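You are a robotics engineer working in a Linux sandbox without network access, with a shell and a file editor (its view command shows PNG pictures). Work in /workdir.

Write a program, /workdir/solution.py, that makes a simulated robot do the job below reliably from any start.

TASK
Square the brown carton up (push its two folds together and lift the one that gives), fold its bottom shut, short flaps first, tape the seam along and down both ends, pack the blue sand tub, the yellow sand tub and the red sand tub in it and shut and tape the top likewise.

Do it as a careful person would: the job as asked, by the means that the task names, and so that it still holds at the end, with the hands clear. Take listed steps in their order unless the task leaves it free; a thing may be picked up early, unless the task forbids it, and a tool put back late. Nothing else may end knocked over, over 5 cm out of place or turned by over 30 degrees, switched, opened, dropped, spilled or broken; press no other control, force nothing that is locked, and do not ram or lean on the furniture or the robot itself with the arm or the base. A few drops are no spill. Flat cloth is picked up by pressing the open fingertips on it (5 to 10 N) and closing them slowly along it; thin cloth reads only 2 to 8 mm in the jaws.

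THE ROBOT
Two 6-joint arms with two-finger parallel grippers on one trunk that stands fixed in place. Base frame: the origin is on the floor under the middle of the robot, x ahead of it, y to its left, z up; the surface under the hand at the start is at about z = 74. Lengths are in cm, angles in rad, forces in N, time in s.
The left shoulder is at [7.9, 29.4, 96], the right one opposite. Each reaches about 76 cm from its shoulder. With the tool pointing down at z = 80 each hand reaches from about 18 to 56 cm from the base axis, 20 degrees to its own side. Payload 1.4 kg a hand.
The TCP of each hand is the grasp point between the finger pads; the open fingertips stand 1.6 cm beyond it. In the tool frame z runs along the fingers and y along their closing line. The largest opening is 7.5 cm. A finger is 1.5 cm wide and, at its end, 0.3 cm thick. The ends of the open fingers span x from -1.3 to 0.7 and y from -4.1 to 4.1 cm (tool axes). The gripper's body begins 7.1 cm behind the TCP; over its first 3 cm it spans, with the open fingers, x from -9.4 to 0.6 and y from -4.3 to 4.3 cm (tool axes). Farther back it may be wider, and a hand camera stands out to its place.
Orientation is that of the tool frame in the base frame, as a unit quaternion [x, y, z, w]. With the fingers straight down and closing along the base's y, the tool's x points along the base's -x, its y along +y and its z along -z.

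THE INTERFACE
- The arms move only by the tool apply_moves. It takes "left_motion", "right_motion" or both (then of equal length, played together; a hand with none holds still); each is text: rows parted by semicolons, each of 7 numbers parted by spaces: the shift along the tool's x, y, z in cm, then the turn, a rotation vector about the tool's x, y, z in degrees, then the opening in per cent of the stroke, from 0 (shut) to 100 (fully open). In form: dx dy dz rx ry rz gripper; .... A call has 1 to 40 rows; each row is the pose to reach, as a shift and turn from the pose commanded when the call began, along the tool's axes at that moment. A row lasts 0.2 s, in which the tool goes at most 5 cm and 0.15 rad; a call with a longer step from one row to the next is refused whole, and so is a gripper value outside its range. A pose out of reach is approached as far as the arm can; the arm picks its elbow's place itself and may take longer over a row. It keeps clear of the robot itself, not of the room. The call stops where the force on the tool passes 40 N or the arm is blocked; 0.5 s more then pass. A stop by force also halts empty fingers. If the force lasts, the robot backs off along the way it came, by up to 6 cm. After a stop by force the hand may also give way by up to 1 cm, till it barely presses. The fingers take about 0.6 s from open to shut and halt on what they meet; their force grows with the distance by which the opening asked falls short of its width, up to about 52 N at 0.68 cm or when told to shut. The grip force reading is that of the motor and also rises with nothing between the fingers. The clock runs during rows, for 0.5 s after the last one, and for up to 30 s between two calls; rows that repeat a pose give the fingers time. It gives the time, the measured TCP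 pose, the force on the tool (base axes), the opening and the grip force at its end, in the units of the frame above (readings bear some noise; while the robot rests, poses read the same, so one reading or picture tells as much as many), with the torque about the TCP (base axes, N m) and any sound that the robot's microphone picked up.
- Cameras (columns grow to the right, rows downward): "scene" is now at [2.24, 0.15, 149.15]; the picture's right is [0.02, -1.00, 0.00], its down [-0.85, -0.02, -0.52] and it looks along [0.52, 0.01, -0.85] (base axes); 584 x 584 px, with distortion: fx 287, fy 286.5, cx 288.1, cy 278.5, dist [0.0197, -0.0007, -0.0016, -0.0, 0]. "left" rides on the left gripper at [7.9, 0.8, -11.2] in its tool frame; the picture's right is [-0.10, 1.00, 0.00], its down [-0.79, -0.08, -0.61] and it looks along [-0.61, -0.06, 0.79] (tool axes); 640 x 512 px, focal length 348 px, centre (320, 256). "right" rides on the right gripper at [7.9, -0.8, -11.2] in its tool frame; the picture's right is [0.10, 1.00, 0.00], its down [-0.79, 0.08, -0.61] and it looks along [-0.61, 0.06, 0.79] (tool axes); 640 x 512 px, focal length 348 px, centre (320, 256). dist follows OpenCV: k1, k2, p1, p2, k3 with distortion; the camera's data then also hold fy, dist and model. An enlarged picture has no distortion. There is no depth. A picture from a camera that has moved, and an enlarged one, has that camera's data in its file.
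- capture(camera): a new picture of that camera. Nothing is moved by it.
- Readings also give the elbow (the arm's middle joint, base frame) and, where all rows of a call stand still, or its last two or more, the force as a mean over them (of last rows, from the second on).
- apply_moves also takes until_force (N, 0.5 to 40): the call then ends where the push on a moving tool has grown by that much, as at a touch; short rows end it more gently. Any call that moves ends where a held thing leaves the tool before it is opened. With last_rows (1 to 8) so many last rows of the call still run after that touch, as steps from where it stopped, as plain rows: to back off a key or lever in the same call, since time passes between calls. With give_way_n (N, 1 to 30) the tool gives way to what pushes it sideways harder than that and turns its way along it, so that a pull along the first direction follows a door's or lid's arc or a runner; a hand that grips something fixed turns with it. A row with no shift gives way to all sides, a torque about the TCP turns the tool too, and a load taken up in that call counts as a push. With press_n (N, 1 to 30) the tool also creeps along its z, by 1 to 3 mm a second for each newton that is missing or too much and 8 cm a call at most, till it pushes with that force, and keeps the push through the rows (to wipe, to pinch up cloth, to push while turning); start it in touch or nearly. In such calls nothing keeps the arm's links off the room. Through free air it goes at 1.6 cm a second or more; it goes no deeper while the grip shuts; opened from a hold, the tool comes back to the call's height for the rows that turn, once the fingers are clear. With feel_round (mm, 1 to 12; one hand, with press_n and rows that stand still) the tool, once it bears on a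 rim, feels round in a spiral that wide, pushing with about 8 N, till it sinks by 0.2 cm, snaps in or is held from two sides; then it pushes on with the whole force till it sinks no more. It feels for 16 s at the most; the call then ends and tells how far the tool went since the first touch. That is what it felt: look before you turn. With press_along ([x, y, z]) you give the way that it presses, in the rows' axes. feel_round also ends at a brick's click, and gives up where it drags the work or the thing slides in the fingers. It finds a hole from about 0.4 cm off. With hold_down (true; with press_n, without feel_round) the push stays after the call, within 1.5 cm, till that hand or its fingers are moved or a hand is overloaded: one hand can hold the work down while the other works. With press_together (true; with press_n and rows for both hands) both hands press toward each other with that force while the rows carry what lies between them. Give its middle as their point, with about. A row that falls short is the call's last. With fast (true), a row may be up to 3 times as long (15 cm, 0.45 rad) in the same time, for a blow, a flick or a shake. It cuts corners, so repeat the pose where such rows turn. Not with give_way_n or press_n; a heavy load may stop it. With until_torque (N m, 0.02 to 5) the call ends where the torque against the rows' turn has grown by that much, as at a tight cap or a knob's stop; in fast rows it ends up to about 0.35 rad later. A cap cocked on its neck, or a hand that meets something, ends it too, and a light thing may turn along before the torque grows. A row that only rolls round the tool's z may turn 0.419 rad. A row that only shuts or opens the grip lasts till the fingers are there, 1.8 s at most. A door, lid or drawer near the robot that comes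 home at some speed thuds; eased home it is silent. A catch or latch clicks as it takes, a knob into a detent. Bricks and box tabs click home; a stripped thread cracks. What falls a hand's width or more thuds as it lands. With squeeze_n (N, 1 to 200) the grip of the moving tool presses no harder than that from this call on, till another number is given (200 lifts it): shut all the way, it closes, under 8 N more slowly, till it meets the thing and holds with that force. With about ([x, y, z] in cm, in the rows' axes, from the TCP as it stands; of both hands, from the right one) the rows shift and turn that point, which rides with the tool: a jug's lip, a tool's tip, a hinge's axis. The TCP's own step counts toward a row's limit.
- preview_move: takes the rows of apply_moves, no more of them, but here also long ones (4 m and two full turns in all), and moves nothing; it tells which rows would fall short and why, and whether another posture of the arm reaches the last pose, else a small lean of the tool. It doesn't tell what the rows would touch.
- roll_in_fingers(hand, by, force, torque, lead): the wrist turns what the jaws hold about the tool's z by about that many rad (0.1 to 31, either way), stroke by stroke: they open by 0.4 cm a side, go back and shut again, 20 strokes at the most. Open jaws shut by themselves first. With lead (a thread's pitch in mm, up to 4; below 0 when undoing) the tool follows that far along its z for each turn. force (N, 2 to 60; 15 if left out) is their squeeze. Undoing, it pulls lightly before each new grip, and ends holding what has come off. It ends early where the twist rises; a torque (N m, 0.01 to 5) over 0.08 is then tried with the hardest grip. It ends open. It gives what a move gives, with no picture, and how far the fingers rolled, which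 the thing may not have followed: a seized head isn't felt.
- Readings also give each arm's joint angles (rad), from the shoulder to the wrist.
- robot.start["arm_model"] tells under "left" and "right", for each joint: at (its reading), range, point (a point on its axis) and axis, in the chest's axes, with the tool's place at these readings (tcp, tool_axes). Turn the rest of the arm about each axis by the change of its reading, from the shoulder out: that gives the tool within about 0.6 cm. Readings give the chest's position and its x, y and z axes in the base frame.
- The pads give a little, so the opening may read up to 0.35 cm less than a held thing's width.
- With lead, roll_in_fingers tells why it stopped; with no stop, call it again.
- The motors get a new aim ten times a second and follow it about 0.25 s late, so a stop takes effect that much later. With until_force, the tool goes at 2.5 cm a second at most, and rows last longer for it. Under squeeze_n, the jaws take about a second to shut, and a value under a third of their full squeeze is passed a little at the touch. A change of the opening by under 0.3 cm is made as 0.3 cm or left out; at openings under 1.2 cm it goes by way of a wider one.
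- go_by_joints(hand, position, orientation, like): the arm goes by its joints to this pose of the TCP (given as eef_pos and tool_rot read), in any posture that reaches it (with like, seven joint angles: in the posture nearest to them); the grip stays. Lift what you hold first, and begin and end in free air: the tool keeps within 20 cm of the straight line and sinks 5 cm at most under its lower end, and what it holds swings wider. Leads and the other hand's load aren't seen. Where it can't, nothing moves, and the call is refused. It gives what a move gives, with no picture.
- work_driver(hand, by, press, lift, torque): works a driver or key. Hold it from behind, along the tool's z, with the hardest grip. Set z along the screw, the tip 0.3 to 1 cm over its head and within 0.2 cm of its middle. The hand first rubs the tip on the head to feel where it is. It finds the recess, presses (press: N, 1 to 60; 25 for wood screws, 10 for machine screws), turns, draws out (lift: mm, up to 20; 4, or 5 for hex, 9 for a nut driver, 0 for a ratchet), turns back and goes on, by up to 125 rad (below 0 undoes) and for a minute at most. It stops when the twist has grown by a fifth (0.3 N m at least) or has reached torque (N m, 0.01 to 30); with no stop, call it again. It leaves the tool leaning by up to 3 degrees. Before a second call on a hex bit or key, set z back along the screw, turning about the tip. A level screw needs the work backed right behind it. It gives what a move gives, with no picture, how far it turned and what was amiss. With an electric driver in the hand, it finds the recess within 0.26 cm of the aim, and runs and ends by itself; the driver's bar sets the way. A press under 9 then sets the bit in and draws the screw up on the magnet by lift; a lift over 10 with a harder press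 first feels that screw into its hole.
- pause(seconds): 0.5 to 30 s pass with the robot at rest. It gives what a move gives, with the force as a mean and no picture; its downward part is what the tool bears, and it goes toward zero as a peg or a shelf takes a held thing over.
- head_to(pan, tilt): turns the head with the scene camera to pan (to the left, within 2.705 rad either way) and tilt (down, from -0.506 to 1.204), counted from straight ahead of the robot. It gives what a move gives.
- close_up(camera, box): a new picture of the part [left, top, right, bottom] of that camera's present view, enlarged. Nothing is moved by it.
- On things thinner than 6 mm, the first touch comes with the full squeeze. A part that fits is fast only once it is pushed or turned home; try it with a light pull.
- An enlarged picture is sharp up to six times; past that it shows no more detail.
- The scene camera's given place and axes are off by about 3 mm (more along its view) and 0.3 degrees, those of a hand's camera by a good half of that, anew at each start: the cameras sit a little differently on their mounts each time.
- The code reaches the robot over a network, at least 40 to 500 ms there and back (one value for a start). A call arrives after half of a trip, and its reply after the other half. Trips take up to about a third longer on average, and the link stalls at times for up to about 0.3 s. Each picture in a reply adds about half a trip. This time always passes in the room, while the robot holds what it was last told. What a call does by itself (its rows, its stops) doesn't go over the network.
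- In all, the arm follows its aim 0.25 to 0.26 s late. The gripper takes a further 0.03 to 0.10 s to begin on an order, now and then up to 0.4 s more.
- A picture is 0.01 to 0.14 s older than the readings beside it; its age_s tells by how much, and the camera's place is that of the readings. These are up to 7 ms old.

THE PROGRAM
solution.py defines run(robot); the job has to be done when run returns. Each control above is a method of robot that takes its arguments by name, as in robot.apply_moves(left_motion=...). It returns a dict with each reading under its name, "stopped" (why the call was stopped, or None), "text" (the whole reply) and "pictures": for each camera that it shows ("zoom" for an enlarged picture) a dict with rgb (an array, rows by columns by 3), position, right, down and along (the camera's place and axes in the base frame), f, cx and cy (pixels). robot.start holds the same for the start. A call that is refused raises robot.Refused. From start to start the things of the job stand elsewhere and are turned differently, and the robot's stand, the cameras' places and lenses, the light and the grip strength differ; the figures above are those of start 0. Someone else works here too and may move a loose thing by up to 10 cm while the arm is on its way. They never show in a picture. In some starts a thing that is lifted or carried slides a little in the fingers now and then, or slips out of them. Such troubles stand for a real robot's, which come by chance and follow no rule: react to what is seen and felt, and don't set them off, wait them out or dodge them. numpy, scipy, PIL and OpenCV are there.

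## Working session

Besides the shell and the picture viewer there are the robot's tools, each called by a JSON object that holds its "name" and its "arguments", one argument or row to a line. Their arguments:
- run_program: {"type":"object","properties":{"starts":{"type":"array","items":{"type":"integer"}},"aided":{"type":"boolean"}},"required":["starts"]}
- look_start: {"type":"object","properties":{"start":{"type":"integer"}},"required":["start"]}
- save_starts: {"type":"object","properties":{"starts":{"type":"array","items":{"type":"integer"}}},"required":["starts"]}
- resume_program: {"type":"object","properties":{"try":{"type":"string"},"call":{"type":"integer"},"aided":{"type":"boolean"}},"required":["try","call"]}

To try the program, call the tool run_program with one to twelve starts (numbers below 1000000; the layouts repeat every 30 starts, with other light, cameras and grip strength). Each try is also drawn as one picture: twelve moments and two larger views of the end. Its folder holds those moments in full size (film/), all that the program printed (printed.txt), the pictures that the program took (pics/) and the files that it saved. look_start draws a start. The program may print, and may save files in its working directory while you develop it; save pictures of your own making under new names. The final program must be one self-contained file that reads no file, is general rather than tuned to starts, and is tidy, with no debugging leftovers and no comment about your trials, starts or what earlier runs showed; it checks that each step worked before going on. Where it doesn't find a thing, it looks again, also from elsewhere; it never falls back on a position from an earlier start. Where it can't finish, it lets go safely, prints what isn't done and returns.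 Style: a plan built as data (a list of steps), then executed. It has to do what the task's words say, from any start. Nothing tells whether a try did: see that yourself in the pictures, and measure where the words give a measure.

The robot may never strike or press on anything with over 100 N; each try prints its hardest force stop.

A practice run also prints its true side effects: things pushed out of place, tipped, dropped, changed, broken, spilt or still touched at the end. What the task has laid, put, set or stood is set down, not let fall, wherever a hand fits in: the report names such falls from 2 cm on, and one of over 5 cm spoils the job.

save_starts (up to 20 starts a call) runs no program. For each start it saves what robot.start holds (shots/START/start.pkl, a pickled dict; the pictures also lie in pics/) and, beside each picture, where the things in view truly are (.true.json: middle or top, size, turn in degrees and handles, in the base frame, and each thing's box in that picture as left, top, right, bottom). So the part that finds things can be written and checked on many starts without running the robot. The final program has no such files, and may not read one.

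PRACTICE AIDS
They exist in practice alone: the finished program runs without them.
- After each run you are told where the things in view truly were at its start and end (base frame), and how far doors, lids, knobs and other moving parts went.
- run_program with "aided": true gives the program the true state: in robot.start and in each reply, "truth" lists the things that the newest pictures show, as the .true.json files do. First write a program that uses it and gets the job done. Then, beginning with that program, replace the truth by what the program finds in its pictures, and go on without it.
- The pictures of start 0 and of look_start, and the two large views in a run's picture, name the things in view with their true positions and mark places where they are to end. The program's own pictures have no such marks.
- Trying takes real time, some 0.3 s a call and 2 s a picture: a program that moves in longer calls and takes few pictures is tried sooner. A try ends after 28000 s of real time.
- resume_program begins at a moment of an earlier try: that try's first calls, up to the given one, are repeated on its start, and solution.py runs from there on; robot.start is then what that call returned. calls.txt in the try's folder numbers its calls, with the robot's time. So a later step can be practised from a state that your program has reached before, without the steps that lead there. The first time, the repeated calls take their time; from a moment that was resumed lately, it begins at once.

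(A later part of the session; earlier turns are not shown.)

```bash
cd /workdir && cat src/b_things.py src/c_see.py src/c_true.py
```

```text
# ---------------------------------------------------------------- the things

HALF_LENGTH, HALF_WIDTH, HALF_HEIGHT, FLAP, BOARD = 11.0, 7.5, 5.05, 7.5, 0.35
END, SIDE = HALF_LENGTH + BOARD, HALF_WIDTH + BOARD

COLOURS = ('blue', 'yellow', 'red')
TUB_RADIUS, TUB_HEIGHT, TRAY_FLOOR = 2.6, 4.2, 0.4


class Box(namedtuple('Box', 'centre yaw')):
    """The squared carton. s runs along its seam to the left, n across it away from the robot."""

    @property
    def s(self):
        return toward(self.yaw)

    @property
    def n(self):
        return toward(self.yaw - 90)

    @property
    def rim(self):
        return self.centre + HALF_HEIGHT * Z

    def block(self, above, near=SIDE, far=SIDE):
        """The room that it takes, with flaps that stand so high above its rim."""
        top = self.rim[2] + above
        return Block(level(self.centre + (far - near) / 2 * self.n, (top + TABLE) / 2), self.yaw,
                     vec(END, (near + far) / 2, (top - TABLE) / 2))


Gun = namedtuple('Gun', 'hub yaw')
Gun.__doc__ = "The tape gun lying on its side: the middle of its roll, and the heading from its handle to its head."

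# Places on the gun, from the middle of its roll: toward its head, to its left, and up.
HANDLE = vec(-10.5, -2.6, -0.3)
ROLLER = vec(10.3, -6.0, 0)
GUN_MIDDLE = vec(-1, -1, 0)
GUN_WEIGHT = 4.5
GUN_HEIGHT = TABLE + 2.9
ROLLER_RADIUS = 1.2
GUN_BALLS = np.array([[3.9 * cos(a), 3.9 * sin(a), z, 1.8] for a in range(0, 360, 36) for z in (-1.4, 1.4)] + [[0, 0, 0, 3.4]]
                     + [[f, -2.6, 0, 1.7] for f in (-8, -11, -14, -17.5)] + [[*ROLLER, 2.7], [6.5, -4, 0, 2.8]])


def gun_block(gun):
    return Block(level(gun.hub + turn(Z, gun.yaw) @ vec(-3.8, -0.95, 0), GUN_HEIGHT), gun.yaw, vec(15.4, 6.4, 2.9))


# ---------------------------------------------------------------- seeing

def cuboid(centre, half, axes=np.eye(3)):
    return centre + np.array(list(product((-1, 1), repeat=3))) * half @ axes


def cylinder(centre, radius, height):
    return np.array([centre + radius * toward(a) + z * Z for a in range(0, 360, 15) for z in (-height / 2, height / 2)])


def paint(canvas, pixels):
    cv2.fillConvexPoly(canvas, cv2.convexHull(np.round(pixels * 16).astype(np.int32)), 255, cv2.LINE_8, 4)


def paint_balls(canvas, view, balls, corner=(0, 0)):
    balls = balls[(balls[:, :3] - view.p) @ view.R[2] > 10]
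    for pixel, radius in zip(view.pixel(balls[:, :3]) - corner, balls[:, 3] * view.scale(balls[:, :3])):
        cv2.circle(canvas, (int(pixel[0]), int(pixel[1])), int(radius), 255, -1)


def silhouette(view, parts, balls=()):
    canvas = np.zeros(view.rgb.shape[:2], np.uint8)
    for part in parts:
        paint(canvas, view.pixel(part))
    for some in balls:
        paint_balls(canvas, view, some)
    return canvas


def log_colour(view):
    return np.log(cv2.GaussianBlur(view.rgb.astype(np.float32), (0, 0), 0.8) + 4)


def table_colour(view):
    """The table is the coolest colour in front of the robot; all others are judged against it, whatever the light."""
    samples = view.sample(log_colour(view), np.array([[(x, y, TABLE) for x in range(42, 66, 2) for y in range(-45, 25, 2)]]))[0]
    return np.median(samples[np.argsort(samples[:, 0] - samples[:, 2])[:len(samples) * 3 // 10]], 0)


class Colours:
    """What each pixel of a picture seems to show."""

    def __init__(self, view, table):
        r, g, b = np.moveaxis(log_colour(view) - table, 2, 0)
        self.light = (r + g) / 2
        self.red = r - g > 0.85
        self.yellow = (g - b > 0.5) & (r - g < 0.34 * (g - b))
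        self.blue = b - g > 0.4
        self.brown = (r - b > 0.42) & ~self.red & ~self.yellow
        self.orange = self.brown & (r - b > 1.05) & (r - g > 0.4) & (self.light > -0.9)
        self.table = (np.abs(r - b) < 0.3) & (self.light > -0.35)
        self.dark = (r - b < 0.42) & (self.light < -0.35)


def evidence_within(view, evidence, parts):
    """Evidence is 1 where a thing seems to be, -1 where it is not, and 0 where that cannot be told."""
    inside = silhouette(view, parts)
    return cv2.mean(evidence, inside)[0] * cv2.countNonZero(inside)


def outline_misfit(view, evidence, parts):
    return 1 - evidence_within(view, evidence, parts) / (np.maximum(evidence, 0).sum() + 1)


def fit_outline(view, evidence, shape, guesses, steps, penalty=lambda x: 0):
    """The values for which the convex parts of shape(values) cover most of the evidence, and the share that does not fit."""
    total = np.maximum(evidence, 0).sum() + 1

    def misfit(x):
        return 1 - evidence_within(view, evidence, shape(x)) / total + penalty(x)

    def descend(x, size, rounds):
        simplex = np.vstack([x, x + size * np.diag(steps)])
        return minimize(misfit, x, method='Nelder-Mead', options=dict(initial_simplex=simplex, maxfev=rounds * len(x), xatol=0.03, fatol=1e-4))

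    best = min((descend(x, 1.5, 25) for x in sorted(guesses, key=misfit)[:3]), key=lambda fit: fit.fun)
    for size in (-1, 0.4):
        best = descend(best.x, size, 45)
    return best.x, best.fun


def evidence_of(mask, hidden):
    return np.where(hidden, 0, np.where(mask, 1, -1)).astype(np.float32)


def plan_view(view, image, z, x_range, y_range, cell=0.25):
    """An image laid out on a level plane, and the place of each of its cells."""
    x, y = np.meshgrid(np.arange(*x_range, cell), np.arange(*y_range, cell), indexing='ij')
    places = np.stack([x, y, np.full_like(x, z)], -1)
    return view.sample(image.astype(np.float32), places), places


def largest_patch(mask, least=1):
    labels, count = ndimage.label(ndimage.binary_opening(mask, iterations=least))
    if not count:
        raise Trouble('nothing of the colour sought is in view')
    return labels == 1 + np.bincount(labels.ravel())[1:].argmax()


# The carton's stances: which way its long walls' width and its open end point, and how high its middle is.
FLAT, LYING, LYING_TAPED, BOTTOM_UP, UPRIGHT = 'flat', 'lying', 'lying with its bottom shut', 'bottom up', 'upright'
SKEWS = {FLAT: 2, LYING: 90, LYING_TAPED: 90, BOTTOM_UP: 90, UPRIGHT: 90}
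NEAR, FAR, LEFT, RIGHT = range(4)


def carton_axes(stance, x, y, yaw, skew):
    """The carton's middle, and the directions of its long walls, of its short walls and toward its working end."""
    s, n = toward(yaw), toward(yaw - 90)
    if stance in (BOTTOM_UP, UPRIGHT):
        return vec(x, y, TABLE + HALF_HEIGHT + (FLAP + 0.1 if stance == BOTTOM_UP else BOARD)), s, sin(skew) * n - cos(skew) * s, Z
    across = sin(skew) * Z - cos(skew) * s
    return vec(x, y, TABLE + BOARD) + HALF_WIDTH * across, s, across, -n


def carton_flaps(middle, s, across, up, angles):
    """The corners of the near, far, left and right flap at one end: two at the crease, then two at the free edge."""
    over, beside = unit(across - s * (across @ s)), unit(s - across * (across @ s))
    long = [(side * HALF_WIDTH * across, -side * over, 10.7 * s, HALF_HEIGHT) for side in (-1, 1)]
    short = [(side * HALF_LENGTH * s, -side * beside, 7.2 * across, HALF_HEIGHT - BOARD) for side in (1, -1)]
    flaps = []
    for (wall, inward, half, height), angle in zip(long + short, angles):
        crease = middle + wall - BOARD / 2 * inward + height * up
        edge = crease + FLAP * (cos(angle) * up + sin(angle) * inward)
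        flaps.append(np.array([crease - half, crease + half, edge + half, edge - half]))
    return flaps


def carton_shape(stance, values):
    """Values: x, y, yaw, the angle between long and short walls, and the angles of the four flaps at the working end."""
    middle, s, across, up = carton_axes(stance, *values[:4])
    walls = cuboid(middle, (END, SIDE, HALF_HEIGHT), np.array([s, across, up])) if stance != FLAT else \
        cuboid(middle, (HALF_LENGTH + HALF_WIDTH, 0.55, HALF_HEIGHT), np.array([s, Z, up]))
    parts = [walls] + carton_flaps(middle, s, across, up, values[4:])
    if stance in (FLAT, LYING, BOTTOM_UP):
        parts += carton_flaps(middle, s, across, -up, (0, 0, 0, 0))
    return parts


def in_sight(eye, points, sheets):
    """Which points no sheet hides; a sheet is a parallelogram."""
    free = np.ones(len(points), bool)
    for a, b, _, d in sheets:
        normal = np.cross(b - a, d - a)
        share = (a - eye) @ normal / ((points - eye) @ normal + 1e-9)
        place = (eye + share[:, None] * (points - eye) - a) @ np.linalg.pinv(np.array([b - a, d - a]))
        free &= (share > 0.995) | (np.abs(place - 0.5).max(1) > 0.5)
    return free


def flap_angles(view, light, evidence, stance, values, which):
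    """The angles at which the flaps' free edges lie best on edges in the picture."""
    slope = np.dstack([cv2.Sobel(light, cv2.CV_32F, *order) for order in ((1, 0), (0, 1))]) * (evidence != 0)[..., None]
    axes = carton_axes(stance, *values[:4])
    walls = [np.array([a, b, b - 10 * axes[3], a - 10 * axes[3]]) for a, b, _, _ in carton_flaps(*axes, values[4:])]
    along = np.linspace(0.1, 0.97, 24)[:, None]

    def merit(angles, k):
        flaps = carton_flaps(*axes, angles)
        a, b, c, d = flaps.pop(k)
        total = 0
        for begin, end in ((a, d), (b, c), (d, c)):
            points = begin + along * (end - begin)
            way = unit(np.diff(view.pixel([begin, end]), axis=0)[0])
            aside = np.cross(unit(end - begin), unit(begin - view.p))
            band = points + np.array([-0.15, 0, 0.15])[:, None, None] * unit(aside)
            strength = np.minimum(np.abs(view.sample(slope, band) @ (-way[1], way[0])).max(0) / 0.3, 1)
            astray = view.sample(evidence, band).max(0) < -0.9
            total += np.mean((strength - 0.35 - 2 * astray) * in_sight(view.p, points, walls + flaps))
        return total + evidence_within(view, evidence, carton_shape(stance, np.r_[values[:4], angles])) / view.scale(axes[0]) ** 2 / 15

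    angles = np.array(values[4:], float)
    for k in which + which[:-1]:
        options = np.tile(angles, (32, 1))
        options[:, k] = np.linspace(-32, 92, 32)
        angles = max(options, key=partial(merit, k=k))
    return angles


def gun_shape(hub, axes):
    """The roll and the handle of a gun with these axes (columns: toward its head, to its left, up)."""
    return [hub + part @ axes.T for part in (cylinder(vec(0, 0, 0.1), 5.33, 5), cuboid(vec(-12.3, -2.6, 0), (6.6, 1.1, 1.05)))]


def head_shape(hub, axes):
    """The roll, and the tape that runs from it round the roller."""
    strand = np.vstack([cylinder(ROLLER, ROLLER_RADIUS, 4.8), cuboid(vec(4.5, 0.5, 0), (0.1, 0.1, 2.4))])
    return [gun_shape(hub, axes)[0], hub + strand @ axes.T]


# ---------------------------------------------------------------- finding out where the hands truly are

def finger(side, sections):
    return np.array([(x, side * (STROKE / 2 + 0.15 + y), z) for z, back, thick in sections for x in (back, 0.7) for y in (0, thick)])


def landmarks(arm):
    """In tool axes: the hand camera's case and the two open fingertips, and the parts that they grow out of."""
    middle, axes = arm.camera[0] - 1.2 * arm.camera[1][2], arm.camera[1]
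    marks = [cuboid(middle, 1.1, axes)] + [finger(side, ((1.6, -0.4, 0.15), (-1.4, -3.7, 1))) for side in (1, -1)]
    stems = [np.vstack([cuboid(middle, 0.6), cuboid(vec(-2, 0, -12.5), 0.7)])]
    return marks, stems + [finger(side, ((-1.2, -3.5, 1), (-5.5, -9, 2.2))) for side in (1, -1)]


def outline_filter(view, arm, q, which):
    """A filter that answers to a landmark's dark outline on a light ground, its corner in the picture, and the share in sight."""
    p, R = arm.fk(q)
    marks, stems = ([view.pixel(p + part @ R.T) for part in parts] for parts in landmarks(arm))
    mark, scale = marks.pop(which), view.scale(p)
    corner = np.floor(mark.min(0) - 0.7 * scale).astype(int)
    body, rest = np.zeros((2, *np.ceil(mark.max(0) + 0.7 * scale - corner).astype(int)[::-1]), np.uint8)
    paint(body, mark - corner)
    for other in marks + stems:
        paint(rest, other - corner)
    paint_balls(rest, view, np.delete(arm.balls(q), [0, 1, 2, 3, 4, 5, 14, 15, 16], 0) * (1, 1, 1, 0.9), corner)
    whole = cv2.GaussianBlur(body.astype(np.float32), (0, 0), 0.15 * scale) - body
    seen = whole * (cv2.GaussianBlur(rest, (0, 0), 0.1 * scale) < 30)
    outer, inner = np.maximum(seen, 0), np.maximum(-seen, 0)
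    return outer / (outer.sum() + 1) - inner / (inner.sum() + 1), corner, np.abs(seen).sum() / np.abs(whole).sum()


def find_landmark(view, light, arm, q, which, reach):
    """The pixel at which a landmark's middle is seen, within reach of where it is expected, or None."""
    pattern, corner, share = outline_filter(view, arm, q, which)
    p, R = arm.fk(q)
    span = int(reach * view.scale(p)) + 2
    size = np.array(pattern.shape[::-1]) + 2 * span
    window = cv2.getRectSubPix(np.clip(light, -0.9, -0.15), tuple(size.tolist()), tuple((corner - span + (size - 1) / 2).tolist()))
    contrast = cv2.GaussianBlur(cv2.matchTemplate(window, pattern, cv2.TM_CCORR), (0, 0), 1)
    if share < 0.5 or contrast.max() < 0.2:
        return None
    shift = np.array(cv2.minMaxLoc(contrast)[3]) - span
    return view.pixel(p + R @ landmarks(arm)[0][which].mean(0)) + shift


ERROR_SPREAD = np.r_[np.radians([1, 1, 1, 4, 4, 4]), 2, 2, 2, 0.25, 0.25, 0.25]


def fit_arm(arm, shots, touches):
    """Fit the errors of the joint readings to pictures (view, lightness, joint angles) and to touches (joint angles, height).

    Returns how many of the landmarks agree with the fit.
    """
    middles = [mark.mean(0) for mark in landmarks(arm)[0]]
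    errors = np.zeros(12)

    def misses(x, sightings):
        arm.dq, arm.dp = x[:6], x[6:9]
        poses = [arm.fk(q) for _, _, q in shots]
        return np.array([(shots[k][0].pixel(poses[k][0] + poses[k][1] @ (middles[which] + x[9:] * (which == 0))) - pixel)
                         / shots[k][0].scale(poses[k][0]) for k, which, pixel in sightings]).reshape(-1, 2)

    def residuals(x, sightings, noise):
        seen = misses(x, sightings).ravel() / noise
        felt = [(lowest_point(arm, q) - z) / noise * 2 for q, z in touches]
        return np.r_[seen, felt, 0.7 * x / ERROR_SPREAD]

    arm.dq, arm.dp = errors[:6], errors[6:9]
    for reach, marks, noise in ((4, [0], 0.8), (2, [0, 1, 2], 0.4), (0.8, [0, 1, 2], 0.2)):
        found = [(k, which, find_landmark(view, light, arm, q, which, reach)) for k, (view, light, q) in enumerate(shots) for which in marks]
        found = [sighting for sighting in found if sighting[2] is not None]
        errors = least_squares(residuals, errors, loss='soft_l1', x_scale=ERROR_SPREAD, args=(found, noise)).x
        apart = np.linalg.norm(misses(errors, found), axis=1)
    log('   CAL', arm.name, np.round(np.degrees(errors[:6]), 1), np.round(errors[6:], 2), ' '.join('%d.%d:%.2f' % (k, w, a) for (k, w, _), a in zip(found, apart)), [round(lowest_point(arm, q) - z, 2) for q, z in touches])  #DEV
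    return int((apart < 0.4).sum())


def lowest_point(arm, q):
    p, R = arm.fk(q)
    return min((p + R @ vec(x, y, 1.6))[2] for x in (-0.4, 0.7) for y in (-0.25, 0.25))
```

```bash
cd /workdir && cat src/c_work.py src/e_pack.py
```

```text
# ---------------------------------------------------------------- finding the things

PARKING = dict(left=Way(vec(22, 42, 97), lean(35, 20)), right=Way(vec(20, -50, 97), lean(-45, 10)))
HEAD_POSES = ((-0.35, 0.95), (-0.65, 0.85), (0.0, 0.85))
BOARDS_BEHIND = 41


class Job:
    """What is known of the things, and the places chosen for the work."""

    def __init__(self, robot):
        self.rig = Rig(robot)
        self.table = self.edge = self.right_end = None
        self.stance, self.carton, self.box = FLAT, np.zeros(8), None
        self.gun = self.gun_home = self.gun_rest = self.grasp = None
        self.flat = self.bench = self.taping = None

    @property
    def flaps(self):
        return self.carton[4:]

    def expect(self, stance=None, box=None, flaps=None):
        """Note how the carton now stands, so that it is looked for there and the arms keep clear of it."""
        self.stance = stance or self.stance
        if box:
            self.carton[:4] = *box.centre[:2], box.yaw, SKEWS[self.stance]
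        if flaps is not None:
            self.flaps[:] = flaps
        x, y, yaw, skew = self.carton[:4]
        self.box = Box(vec(x, y, TABLE) if self.stance == FLAT else carton_axes(self.stance, x, y, yaw, skew)[0], yaw)
        corners = np.vstack(carton_shape(self.stance, self.carton)) @ turn(Z, yaw)
        low, high = corners.min(0), corners.max(0)
        self.rig.blocks['carton'] = Block(turn(Z, yaw) @ (low + high) / 2, yaw, (high - low) / 2)


def park(job, *hands):
    """Take the hands out of the scene camera's view of the work."""
    for hand in hands or HANDS:
        arm = job.rig.arms[hand]
        arm.point = TIP
        if norm(arm.goal() - PARKING[hand].p) > 1:
            job.rig.travel(arm, PARKING[hand])


def glance(job, point=None, radius=None):
    """A picture of the scene or of a part of it, its colours, and the pixels that the arms hide."""
    view = job.rig.look() if point is None else job.rig.zoom(point, radius)
    hidden = silhouette(view, [], [arm.balls(arm.q) + (0, 0, 0, 0.8) for arm in job.rig.arms.values()]) > 0
    return view, Colours(view, job.table), hidden


def search(job, find):
    """Find a thing; where that fails, look again with the head turned elsewhere."""
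    try:
        for pose in HEAD_POSES:
            job.rig.face(*pose)
            try:
                return find()
            except Trouble as trouble:
                log('   SEARCH', pose, trouble)  #DEV
                failure = trouble
        raise failure
    finally:
        job.rig.face(*HEAD_POSES[0])


def table_patch(job, view, mask, z, least):
    """The places of the largest patch of a colour on the table."""
    image, places = plan_view(view, mask, z, (job.edge + 0.5, job.edge + BOARDS_BEHIND), (job.right_end + 6, 40))
    return places[largest_patch(ndimage.binary_fill_holes(image > 0.5), least)]


def see_table(job):
    job.table = table_colour(job.rig.look())
    view, colours, hidden = glance(job)
    image, places = plan_view(view, colours.table & ~hidden, TABLE, (22, 75), (-100, 40), 0.5)
    top = ndimage.binary_opening(image > 0.5, iterations=2)
    if top.mean() < 0.1:
        raise Trouble('the table is not found')
    job.edge = np.percentile(places[top.argmax(0), 0, 0][top.any(0) & (places[0, :, 1] > -60)], 30) + 1.2
    job.right_end = places[top & (places[..., 0] > job.edge + 15)][:, 1].min()
    job.rig.blocks['table'] = Block(vec(job.edge + 50, 0, TABLE - 10), 0, vec(50, 120, 10))
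    job.rig.blocks['boards'] = Block(vec(job.edge + BOARDS_BEHIND + 17, 0, TABLE), 0, vec(20, 120, 60))


def see_tray(job):
    view, colours, hidden = glance(job)
    middle, size, yaw = cv2.minAreaRect(table_patch(job, view, colours.dark & ~hidden, TABLE + 0.8, 3)[:, :2].astype(np.float32))
    if not 15 < min(size) <= max(size) < 24:
        raise Trouble('the tray is not found')
    job.rig.blocks['tray'] = Block(level(middle, TABLE), yaw, vec(size[0] / 2 - 0.3, size[1] / 2 - 0.3, 1.2))
    dev_seen('order tray', middle)  #DEV


def tub_block(lid):
    return Block(lid - TUB_HEIGHT / 2 * Z, 0, vec(2.4, 2.4, TUB_HEIGHT / 2))


def on_tray(job, place, margin=0.0):
    tray = job.rig.blocks['tray']
    return bool((np.abs((place - tray.centre) @ turn(Z, tray.yaw)) < tray.half - margin)[:2].all())


def find_lid(view, mask, z, x_range, y_range):
    """The middle of the patch that is most like a tub's lid, or None."""
    image, places = plan_view(view, mask, z - 0.4, x_range, y_range)
    radius = np.hypot(*np.mgrid[-16:17, -16:17]) / 4
    disc, ring = radius < 2.4, (radius > 3.2) & (radius < 4)
    likeness = cv2.filter2D(image, -1, disc / disc.sum() - ring / ring.sum(), borderType=cv2.BORDER_CONSTANT)
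    best = places[np.unravel_index(likeness.argmax(), likeness.shape)]
    if likeness.max() > 0.6:
        return level(places[(image > 0.5) & (np.linalg.norm(places - best, axis=2) < 3.6)].mean(0), z)


def gun_outline(job, view):
    """The pixels that the tape gun covers where it was last seen lying."""
    if 'gun' not in job.rig.blocks:
        return np.zeros(view.rgb.shape[:2], bool)
    return silhouette(view, [], [np.c_[job.gun.hub + GUN_BALLS[:, :3] @ turn(Z, job.gun.yaw).T, GUN_BALLS[:, 3] + 0.5]]) > 0


def see_tub(job, colour):
    """The middle of the top of a tub's lid."""
    def find():
        view, colours, _ = glance(job)
        mask = getattr(colours, colour) & ~gun_outline(job, view)
        for z in (TABLE + TUB_HEIGHT + TRAY_FLOOR, TABLE + TUB_HEIGHT):
            lid = find_lid(view, mask, z, (job.edge - 3, job.edge + BOARDS_BEHIND - 3), (job.right_end + 15, 45))
            if lid is None:
                raise Trouble('the %s tub is not found' % colour)
            if on_tray(job, lid):
                break
        return lid

    lid = search(job, find)
    job.rig.blocks[colour] = tub_block(lid)
    dev_seen(colour + ' sand tub', lid)  #DEV
    return lid


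def table_top(job, view):
    """The pixels of the table between its edge and the boards behind."""
    return silhouette(view, [[(x, y, TABLE) for x in (job.edge + 0.5, job.edge + BOARDS_BEHIND) for y in np.linspace(job.right_end + 10, 40, 20)]]) > 0


def fit_gun(job, view, colours, hidden, guesses):
    mask = colours.orange | colours.red
    near = (silhouette(view, [cylinder(guesses[0].hub, 22, 4)]) > 0) & (colours.red | ~mask | table_top(job, view))
    evidence = evidence_of(mask, hidden | ~near | colours.brown & ~mask)
    (x, y, yaw), misfit = fit_outline(view, evidence, lambda v: gun_shape(level(v, GUN_HEIGHT), turn(Z, v[2])),
                                      [vec(*gun.hub[:2], gun.yaw) for gun in guesses], (0.7, 0.7, 5))
    log('   GUN %.1f %.1f yaw %.1f misfit %.2f' % (x, y, yaw, misfit))  #DEV
    dev_overlay('gun', view, evidence, gun_shape(vec(x, y, GUN_HEIGHT), turn(Z, yaw)))  #DEV
    if misfit > 0.45:
        raise Trouble('the tape gun is not found')
    return Gun(vec(x, y, GUN_HEIGHT), wrap(yaw))


def see_gun(job):
    def look(*where):
        view, colours, hidden = glance(job, *where)
        return view, colours, hidden | (silhouette(view, carton_shape(job.stance, job.carton) if job.box else []) > 0)

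    def find():
        view, colours, hidden = look()
        hub = level(table_patch(job, view, (colours.orange | colours.red) & ~hidden, TABLE + 4, 12).mean(0), GUN_HEIGHT)
        return fit_gun(job, *look(hub - 5 * X, 24), [Gun(hub, yaw) for yaw in range(-180, 180, 15)])

    job.gun = search(job, find)
    job.rig.blocks['gun'] = gun_block(job.gun)
    dev_seen('red tape gun', job.rig.blocks['gun'].centre, job.gun.yaw)  #DEV
    return job.gun


def carton_evidence(job, view, colours, hidden):
    """Tape, the table's wooden edge and the pictures on the boards are brown too, so they count for little."""
    evidence = evidence_of(colours.brown, hidden | gun_outline(job, view) | colours.red | colours.yellow | colours.blue)
    evidence[(evidence > 0) & (colours.orange | ~table_top(job, view))] = 0.02
    return evidence


def fit_carton(job, view, evidence, stance, guesses):
    return fit_outline(view, evidence, partial(carton_shape, stance), guesses, (1, 1, 4, 4, 10, 10, 10, 10),
                       lambda v: ((v[3] - SKEWS[stance]) / 200) ** 2 + 1e-4 * np.abs(v[4:] - job.flaps).sum())


def carton_guesses(job, view, evidence, stance):
    spot = np.argwhere(largest_patch(evidence > 0.5, 3)).mean(0)[::-1]
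    guesses = [np.r_[job.carton[:3], SKEWS[stance], job.flaps]] if job.box else []
    for yaw in range(45, 180, 15):
        guess = np.r_[0, 0, yaw, SKEWS[stance], job.flaps]
        offset = np.vstack(carton_shape(stance, guess)).mean(0)
        guess[:2] = (view.on_level(spot, offset[2]) - offset)[:2]
        guesses.append(guess)
    return guesses


def see_box(job, stances=(), scan=()):
    """Find the carton in one of these stances, and measure the flaps named in scan."""
    def find():
        view, colours, hidden = glance(job)
        brown = carton_evidence(job, view, colours, hidden) > 0.5
        view, colours, hidden = glance(job, table_patch(job, view, brown, TABLE + 6 * (job.stance != FLAT), 6).mean(0), 26)
        evidence = carton_evidence(job, view, colours, hidden)
        fits = {stance: fit_carton(job, view, evidence, stance, carton_guesses(job, view, evidence, stance))
                for stance in stances or [job.stance]}
        stance = min(fits, key=lambda stance: fits[stance][1])
        values = np.r_[fits[stance][0][:4], job.flaps]
        if scan:
            values[4:] = flap_angles(view, colours.light, evidence, stance, values, scan)
        dev_carton(view, evidence, stance, values, fits.values())  #DEV
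        if fits[stance][1] > 0.22:
            raise Trouble('the carton is not found')
        return stance, values

    job.stance, job.carton = search(job, find)
    job.expect()
    return job.box


def confirm_box(job):
    """With the hands about to touch it, make sure that the carton is still where it was seen."""
    view, colours, hidden = glance(job, job.rig.blocks['carton'].centre, 26)
    evidence = carton_evidence(job, view, colours, hidden)
    values, misfit = fit_carton(job, view, evidence, job.stance, [job.carton])
    gain = outline_misfit(view, evidence, carton_shape(job.stance, np.r_[job.carton[:4], values[4:]])) - misfit
    log('   CONFIRM', f1(values[:4] - job.carton[:4]), 'misfit %.2f gain %.2f' % (misfit, gain))  #DEV
    if gain > 0.06 and (norm(values[:2] - job.carton[:2]) > 1.3 or abs(values[2] - job.carton[2]) > 7):
        raise Trouble('the carton has been moved')


def free_spot(job, x, y, yaw, length, width):
    """The place nearest to (x, y), to the right of the tray, where an outline of these half sizes is clear of it."""
    outline = [(a, b, 0) for a in np.linspace(-length, length, 13) for b in np.linspace(-width, width, 13)] @ turn(Z, yaw).T
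    while job.rig.blocks['tray'].gap(np.c_[outline + (x, y, TABLE), np.zeros(len(outline))]).min() < 1.2:
        y -= 0.25
    return vec(x, y, TABLE)


def survey(job):
    """Find everything, and choose the places to work at."""
    job.rig.blocks['things'] = Block(vec(75, 0, TABLE), 0, vec(47, 120, 8))
    park(job)
    search(job, partial(see_table, job))
    search(job, partial(see_tray, job))
    job.gun_home = see_gun(job)
    for colour in COLOURS:
        see_tub(job, colour)
    flat = see_box(job)
    del job.rig.blocks['things']
    home = job.gun_home.hub
    y = max(-20.5, home[1] + 27.5)
    x = max(52, job.edge + 17)
    beside_gun = home[1] + np.interp(home[0] - x, (4, 9), (40.5, 35.5))
    job.flat = Box(free_spot(job, x, max(-19, beside_gun, min(flat.centre[1], -14)), 90, 11.4, 12.6), 90)
    x = max(46, job.edge + 10.5)
    yaw = 97 + 1.3 * (x - 46)
    job.bench = Box(free_spot(job, max(x, 51.1 + y / 4), y, yaw, END, SIDE + 1.5), yaw)
    job.taping = Box(free_spot(job, max(48, job.edge + 11), y, TAPING_YAW, END, SIDE), TAPING_YAW)
    hub = vec(max(53, job.edge + 14), job.taping.centre[1] - 24, GUN_HEIGHT)
    job.gun_rest = Gun(hub, heading(hub - job.rig.right.points[0]) + 70)
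    log('SPOTS', job.edge, job.right_end, f1(job.flat.centre), f1(job.bench.centre), f1(job.taping.centre))  #DEV


# Poses (x, y, z, azimuth, tilt, roll) in which the scene camera sees a hand's landmarks against the table.
SHOWING = dict(left=[(39, -24, 97, -20, 70, 85), (40, -25, 100, -95, 75, 0), (37, -19, 100, -90, 50, -85), (38, -21, 99, -80, 60, -100),
                     (52, -23, 91, -70, 75, -75), (54, -23, 90, -60, 75, -100), (49, -8, 99, -20, 70, -60), (51, -19, 87, 10, 70, -40)],
               right=[(48, -12, 91, 95, 60, 0), (43, -11, 96, 75, 75, -5), (44, -11, 90, 30, 70, -75), (44, -11, 97, 75, 75, 75),
                      (55, -14, 89, 85, 70, 105), (52, -21, 89, 75, 20, 65), (38, -13, 99, 15, 15, -15), (37, -31, 95, -45, 60, 55)])
TOUCHING = dict(left=((58, -70), (47, 0)), right=((47, 0), (20, 0)))


def on_flat(job, flat, hand):
    """A place on top of the flat carton, well inside the table's edge, for this hand's fingertips."""
    along, height, nearest = dict(left=(7, 0.87, 35), right=(-14, 1.25, 42))[hand]
    place = flat.centre + along * flat.s + height * Z
    return place + np.clip(max(job.edge + 5, nearest) - place[0], -4, 4) * flat.n


def calibrate(job, hand):
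    """The readings are off by centimetres, so show the hand to the scene camera and touch the flat carton with it."""
    rig, arm = job.rig, job.rig.arms[hand]
    shots, touches = [], []
    arm.point, arm.dq, arm.dp = TCP, np.zeros(6), np.zeros(3)
    arm.reckon_aim()
    for x, y, z, *angles in SHOWING[hand]:
        rig.travel(arm, Way(vec(x, y, z), lean(*angles), 100))
        rig.wait(0.5)
        p, R = arm.fk(arm.q)
        view, colours, _ = glance(job, p + R @ vec(2, 0, -5), 15)
        shots.append((view, colours.light, arm.q))
    fit_arm(arm, shots, touches)
    arm.reckon_aim()
    park(job, hand)
    place = on_flat(job, see_box(job), hand)
    for tilt, roll in TOUCHING[hand]:
        rig.travel(arm, Way(place + 4 * Z, lean(heading(place - arm.points[0]), tilt, roll), 0))
        confirm_box(job)
        rig.feel(arm, place + Z)
        touches.append((arm.q, place[2] - YIELD))
        rig.move(**{hand: [Way(arm.at(), force=NO_PUSH), Way(level(arm.at(), place[2] + 4))]})
    pickle.dump(([(v.__dict__, l, q) for v, l, q in shots], touches, arm.camera), open('cal_%s.pkl' % hand, 'wb'))  #DEV
    if fit_arm(arm, shots, touches) < 6:
        raise Trouble('the %s hand is not seen well enough' % hand)
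    arm.reckon_aim()
    park(job, hand)


# ---------------------------------------------------------------- packing

PAD = vec(-0.5, 0, 0.4)
BELOW_LID = 1.0
UNFIT, EASY = -1.3, 0.5

# The hand is nearly as long as the carton's opening, so it leans for the two outer places.
Slot = namedtuple('Slot', 'along across azimuth tilt')
SLOTS = dict(blue=Slot(0.1, 0.4, 0, 0), yellow=Slot(6.7, -1, 0, 38), red=Slot(-6.7, -1.2, -165, 38))


def at_tub(lid, R, above=0.0, grip=None):
    return Way(lid + (above - BELOW_LID) * Z, R, grip)


def in_the_way(job, colour):
    return {name: block for name, block in job.rig.blocks.items() if name not in (colour, 'tray', 'table')}


def tub_grasp(job, arm, colour, lid, tilt):
    """The merit of the best tool axes with this tilt for a tub whose lid is at this place, and those axes.

    Below 0 the fingers brush another tub or the arm is near a limit; UNFIT cannot be done at all.
    """
    blocks = in_the_way(job, colour)
    bearing = heading(lid - arm.points[0])

    def merit(R):
        q, margin = arm.solve(at_tub(lid, R).p - R @ PAD, R)
        if margin < 0.05:
            return UNFIT
        margin = min(margin, arm.ik(at_tub(lid, R, 6).p - R @ PAD, R, q)[1])
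        balls = arm.balls(q, 100)
        gaps = [(block.gap(balls).min(), name in COLOURS) for name, block in blocks.items()]
        return max(UNFIT, min(3, (margin - 0.15) * 8, *(gap - 0.3 if soft or gap > 0.3 else UNFIT for gap, soft in gaps)))

    options = [lean(bearing + off, tilt) for off in sorted(range(-90, 91, 15), key=abs)]
    return max(((merit(R), R) for R in options), key=lambda option: option[0])


def take_tub(job, arm, colour, lid, R):
    """Come over a tub, centre the fingers on it by the hand's own camera, and lift it."""
    rig = job.rig
    arm.point = PAD
    rig.travel(arm, at_tub(lid, R, 6, 100))
    view = rig.look(arm.name)
    seen = find_lid(view, getattr(Colours(view, job.table), colour), lid[2], *(lid[:2, None] + (-7, 7)))
    log('   HAND', colour, None if seen is None else f1(seen - lid))  #DEV
    if seen is None or norm(seen - lid) > 2:
        raise Trouble('the %s tub has been moved' % colour)
    rig.move(**{arm.name: [at_tub(seen, R, 3.5), at_tub(seen, R)]}, step=1.5)
    rig.move(**{arm.name: Way(grip=0)}, hold=2)
    if not 4 < arm.width < 5.8:
        raise Trouble('the %s hand has missed the %s tub' % (arm.name, colour))
    del rig.blocks[colour]
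    arm.take(1.0, PAD, np.array([[*(PAD - (TUB_HEIGHT / 2 - BELOW_LID) * R[2]), 3.1]]), partial(set_tub_down, job, arm, colour, seen, R))
    rig.move(**{arm.name: at_tub(seen, R, 6)}, step=1.5)


def set_tub_down(job, arm, colour, lid, R):
    rig = job.rig
    rig.travel(arm, at_tub(lid, R, 5))
    rig.move(**{arm.name: at_tub(lid, R, -0.3)}, step=1)
    arm.release()
    rig.move(**{arm.name: Way(grip=100)}, hold=2)
    rig.move(**{arm.name: at_tub(lid, R, 6)})
    rig.blocks[colour] = tub_block(lid)


def passing_places(job, colour, tilt):
    """Free places for a tub that the right hand may reach with this tilt: the best few on either side of the carton."""
    places = []
    for x, y in product(np.arange(job.edge + 3.5, 52, 2), range(-46, 11, 2)):
        ball = np.array([[x, y, TABLE, TUB_RADIUS]])
        inside = on_tray(job, ball[0, :3], 4.5)
        room = min(block.gap(ball).min() for block in in_the_way(job, colour).values())
        far = norm((ball[0, :3] - job.rig.right.points[0])[:2])
        if (inside or job.rig.blocks['tray'].gap(ball)[0] > 1.2) and room > 2 and far < 49 + 0.35 * tilt:
            places.append((0.2 * math.hypot(x - 38, y) - 0.5 * min(room, 7), vec(x, y, TABLE + TUB_HEIGHT + TRAY_FLOOR * inside)))
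    places = [place for _, place in sorted(places, key=lambda p: p[0])]
    return [p for p in places if p[1] > job.box.centre[1]][:10] + [p for p in places if p[1] < job.box.centre[1]][:10]


def best_pass(job, colour, takes, onward_tilt):
    """The merit of the best way to put a tub where the right hand can take it with this tilt, and that way."""
    best, choice = UNFIT, None
    enough = min(1.5, max(merit for _, _, merit, _ in takes))
    for place in passing_places(job, colour, onward_tilt):
        if best >= enough:
            break
        onward = tub_grasp(job, job.rig.right, colour, place, onward_tilt)[0]
        for arm, tilt, merit, take in takes:
            if min(onward, merit) > best:
                other, put = tub_grasp(job, arm, colour, place, tilt)
                if other > best:
                    best, choice = min(onward, merit, other), (arm, take, place, put)
    return best, choice


def fetch_tub(job, colour):
    """Get a tub into the right hand, with the tilt for its slot. Where that is not easy, it is first put elsewhere."""
    right, tilt = job.rig.right, SLOTS[colour].tilt
    for passes in range(3):
        lid = see_tub(job, colour)
        direct, R = tub_grasp(job, right, colour, lid, tilt)
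        log('   direct', colour, direct)  #DEV
        merit = UNFIT
        if direct < EASY - passes:
            takes = [(arm, t, *tub_grasp(job, arm, colour, lid, t)) for arm in job.rig.arms.values() for t in (20, 35, 5, 50)]
            merit, choice = best_pass(job, colour, takes, tilt)
            if max(merit, direct) == UNFIT:
                merit, choice = best_pass(job, colour, takes, 35)
        if max(merit, direct) == UNFIT:
            break
        if direct >= merit:
            return take_tub(job, right, colour, lid, R)
        arm, take, place, put = choice
        log('   pass', colour, arm.name, f1(lid), f1(place), merit)  #DEV
        take_tub(job, arm, colour, lid, take)
        set_tub_down(job, arm, colour, place, put)
        park(job, arm.name)
    raise Trouble('the right hand cannot take the %s tub' % colour)


def pack(job, colour):
    """Set a tub down in the carton."""
    rig, arm, slot = job.rig, job.rig.right, SLOTS[colour]
    box = see_box(job)
    for other in COLOURS[COLOURS.index(colour) + 1:]:
        see_tub(job, other)
    fetch_tub(job, colour)

    def inside(height, shift=0.0, forward=0):
        place = level(box.centre + (slot.along + shift) * box.s + slot.across * box.n, TABLE + 2 * BOARD + TUB_HEIGHT)
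        return at_tub(place, turn(box.s, -forward) @ lean(box.yaw + slot.azimuth, slot.tilt), height)

    aside = 0 if slot.tilt else 1
    way = [inside(20, -2.3 * aside - 0.4 * slot.along, 15), inside(14, -2.3 * aside, 8), inside(6.3, -2.3 * aside),
           inside(5.3, 0.4 * aside), inside(2.5, 0.4 * aside)]
    rig.travel(arm, way[0])
    confirm_box(job)
    rig.move(right=way[1:], step=1.5)
    rig.move(right=inside(-0.3), step=0.8)
    carton_fit()  #DEV
    arm.release()
    rig.move(right=Way(grip=88), hold=2)
    rig.move(right=way[::-1], step=2)
    park(job, 'right')
    log('   TUB', TRUTH.get(colour + ' sand tub', {}).get('centre'), TRUTH.get(colour + ' sand tub', {}).get('tilt'))  #DEV


def is_packed(job, colour):
    """A tub is in the carton if it is seen there, or if it is hidden by the near wall and nowhere else."""
    box = see_box(job)
    view, colours, _ = glance(job, box.rim, 16)
    opening = silhouette(view, [cuboid(box.rim + FLAP * Z, (HALF_LENGTH, HALF_WIDTH, 0), turn(Z, box.yaw).T)]) > 0
    area = (getattr(colours, colour) & opening).sum() / view.scale(box.rim) ** 2
    log('   PACKED', colour, '%.1f' % area)  #DEV
    if area > 1.5:
        return True
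    try:
        offset = see_tub(job, colour) - box.centre
    except Trouble:
        return True
    if abs(offset @ box.s) < END and abs(offset @ box.n) < SIDE:
        del job.rig.blocks[colour]
    return colour not in job.rig.blocks
```

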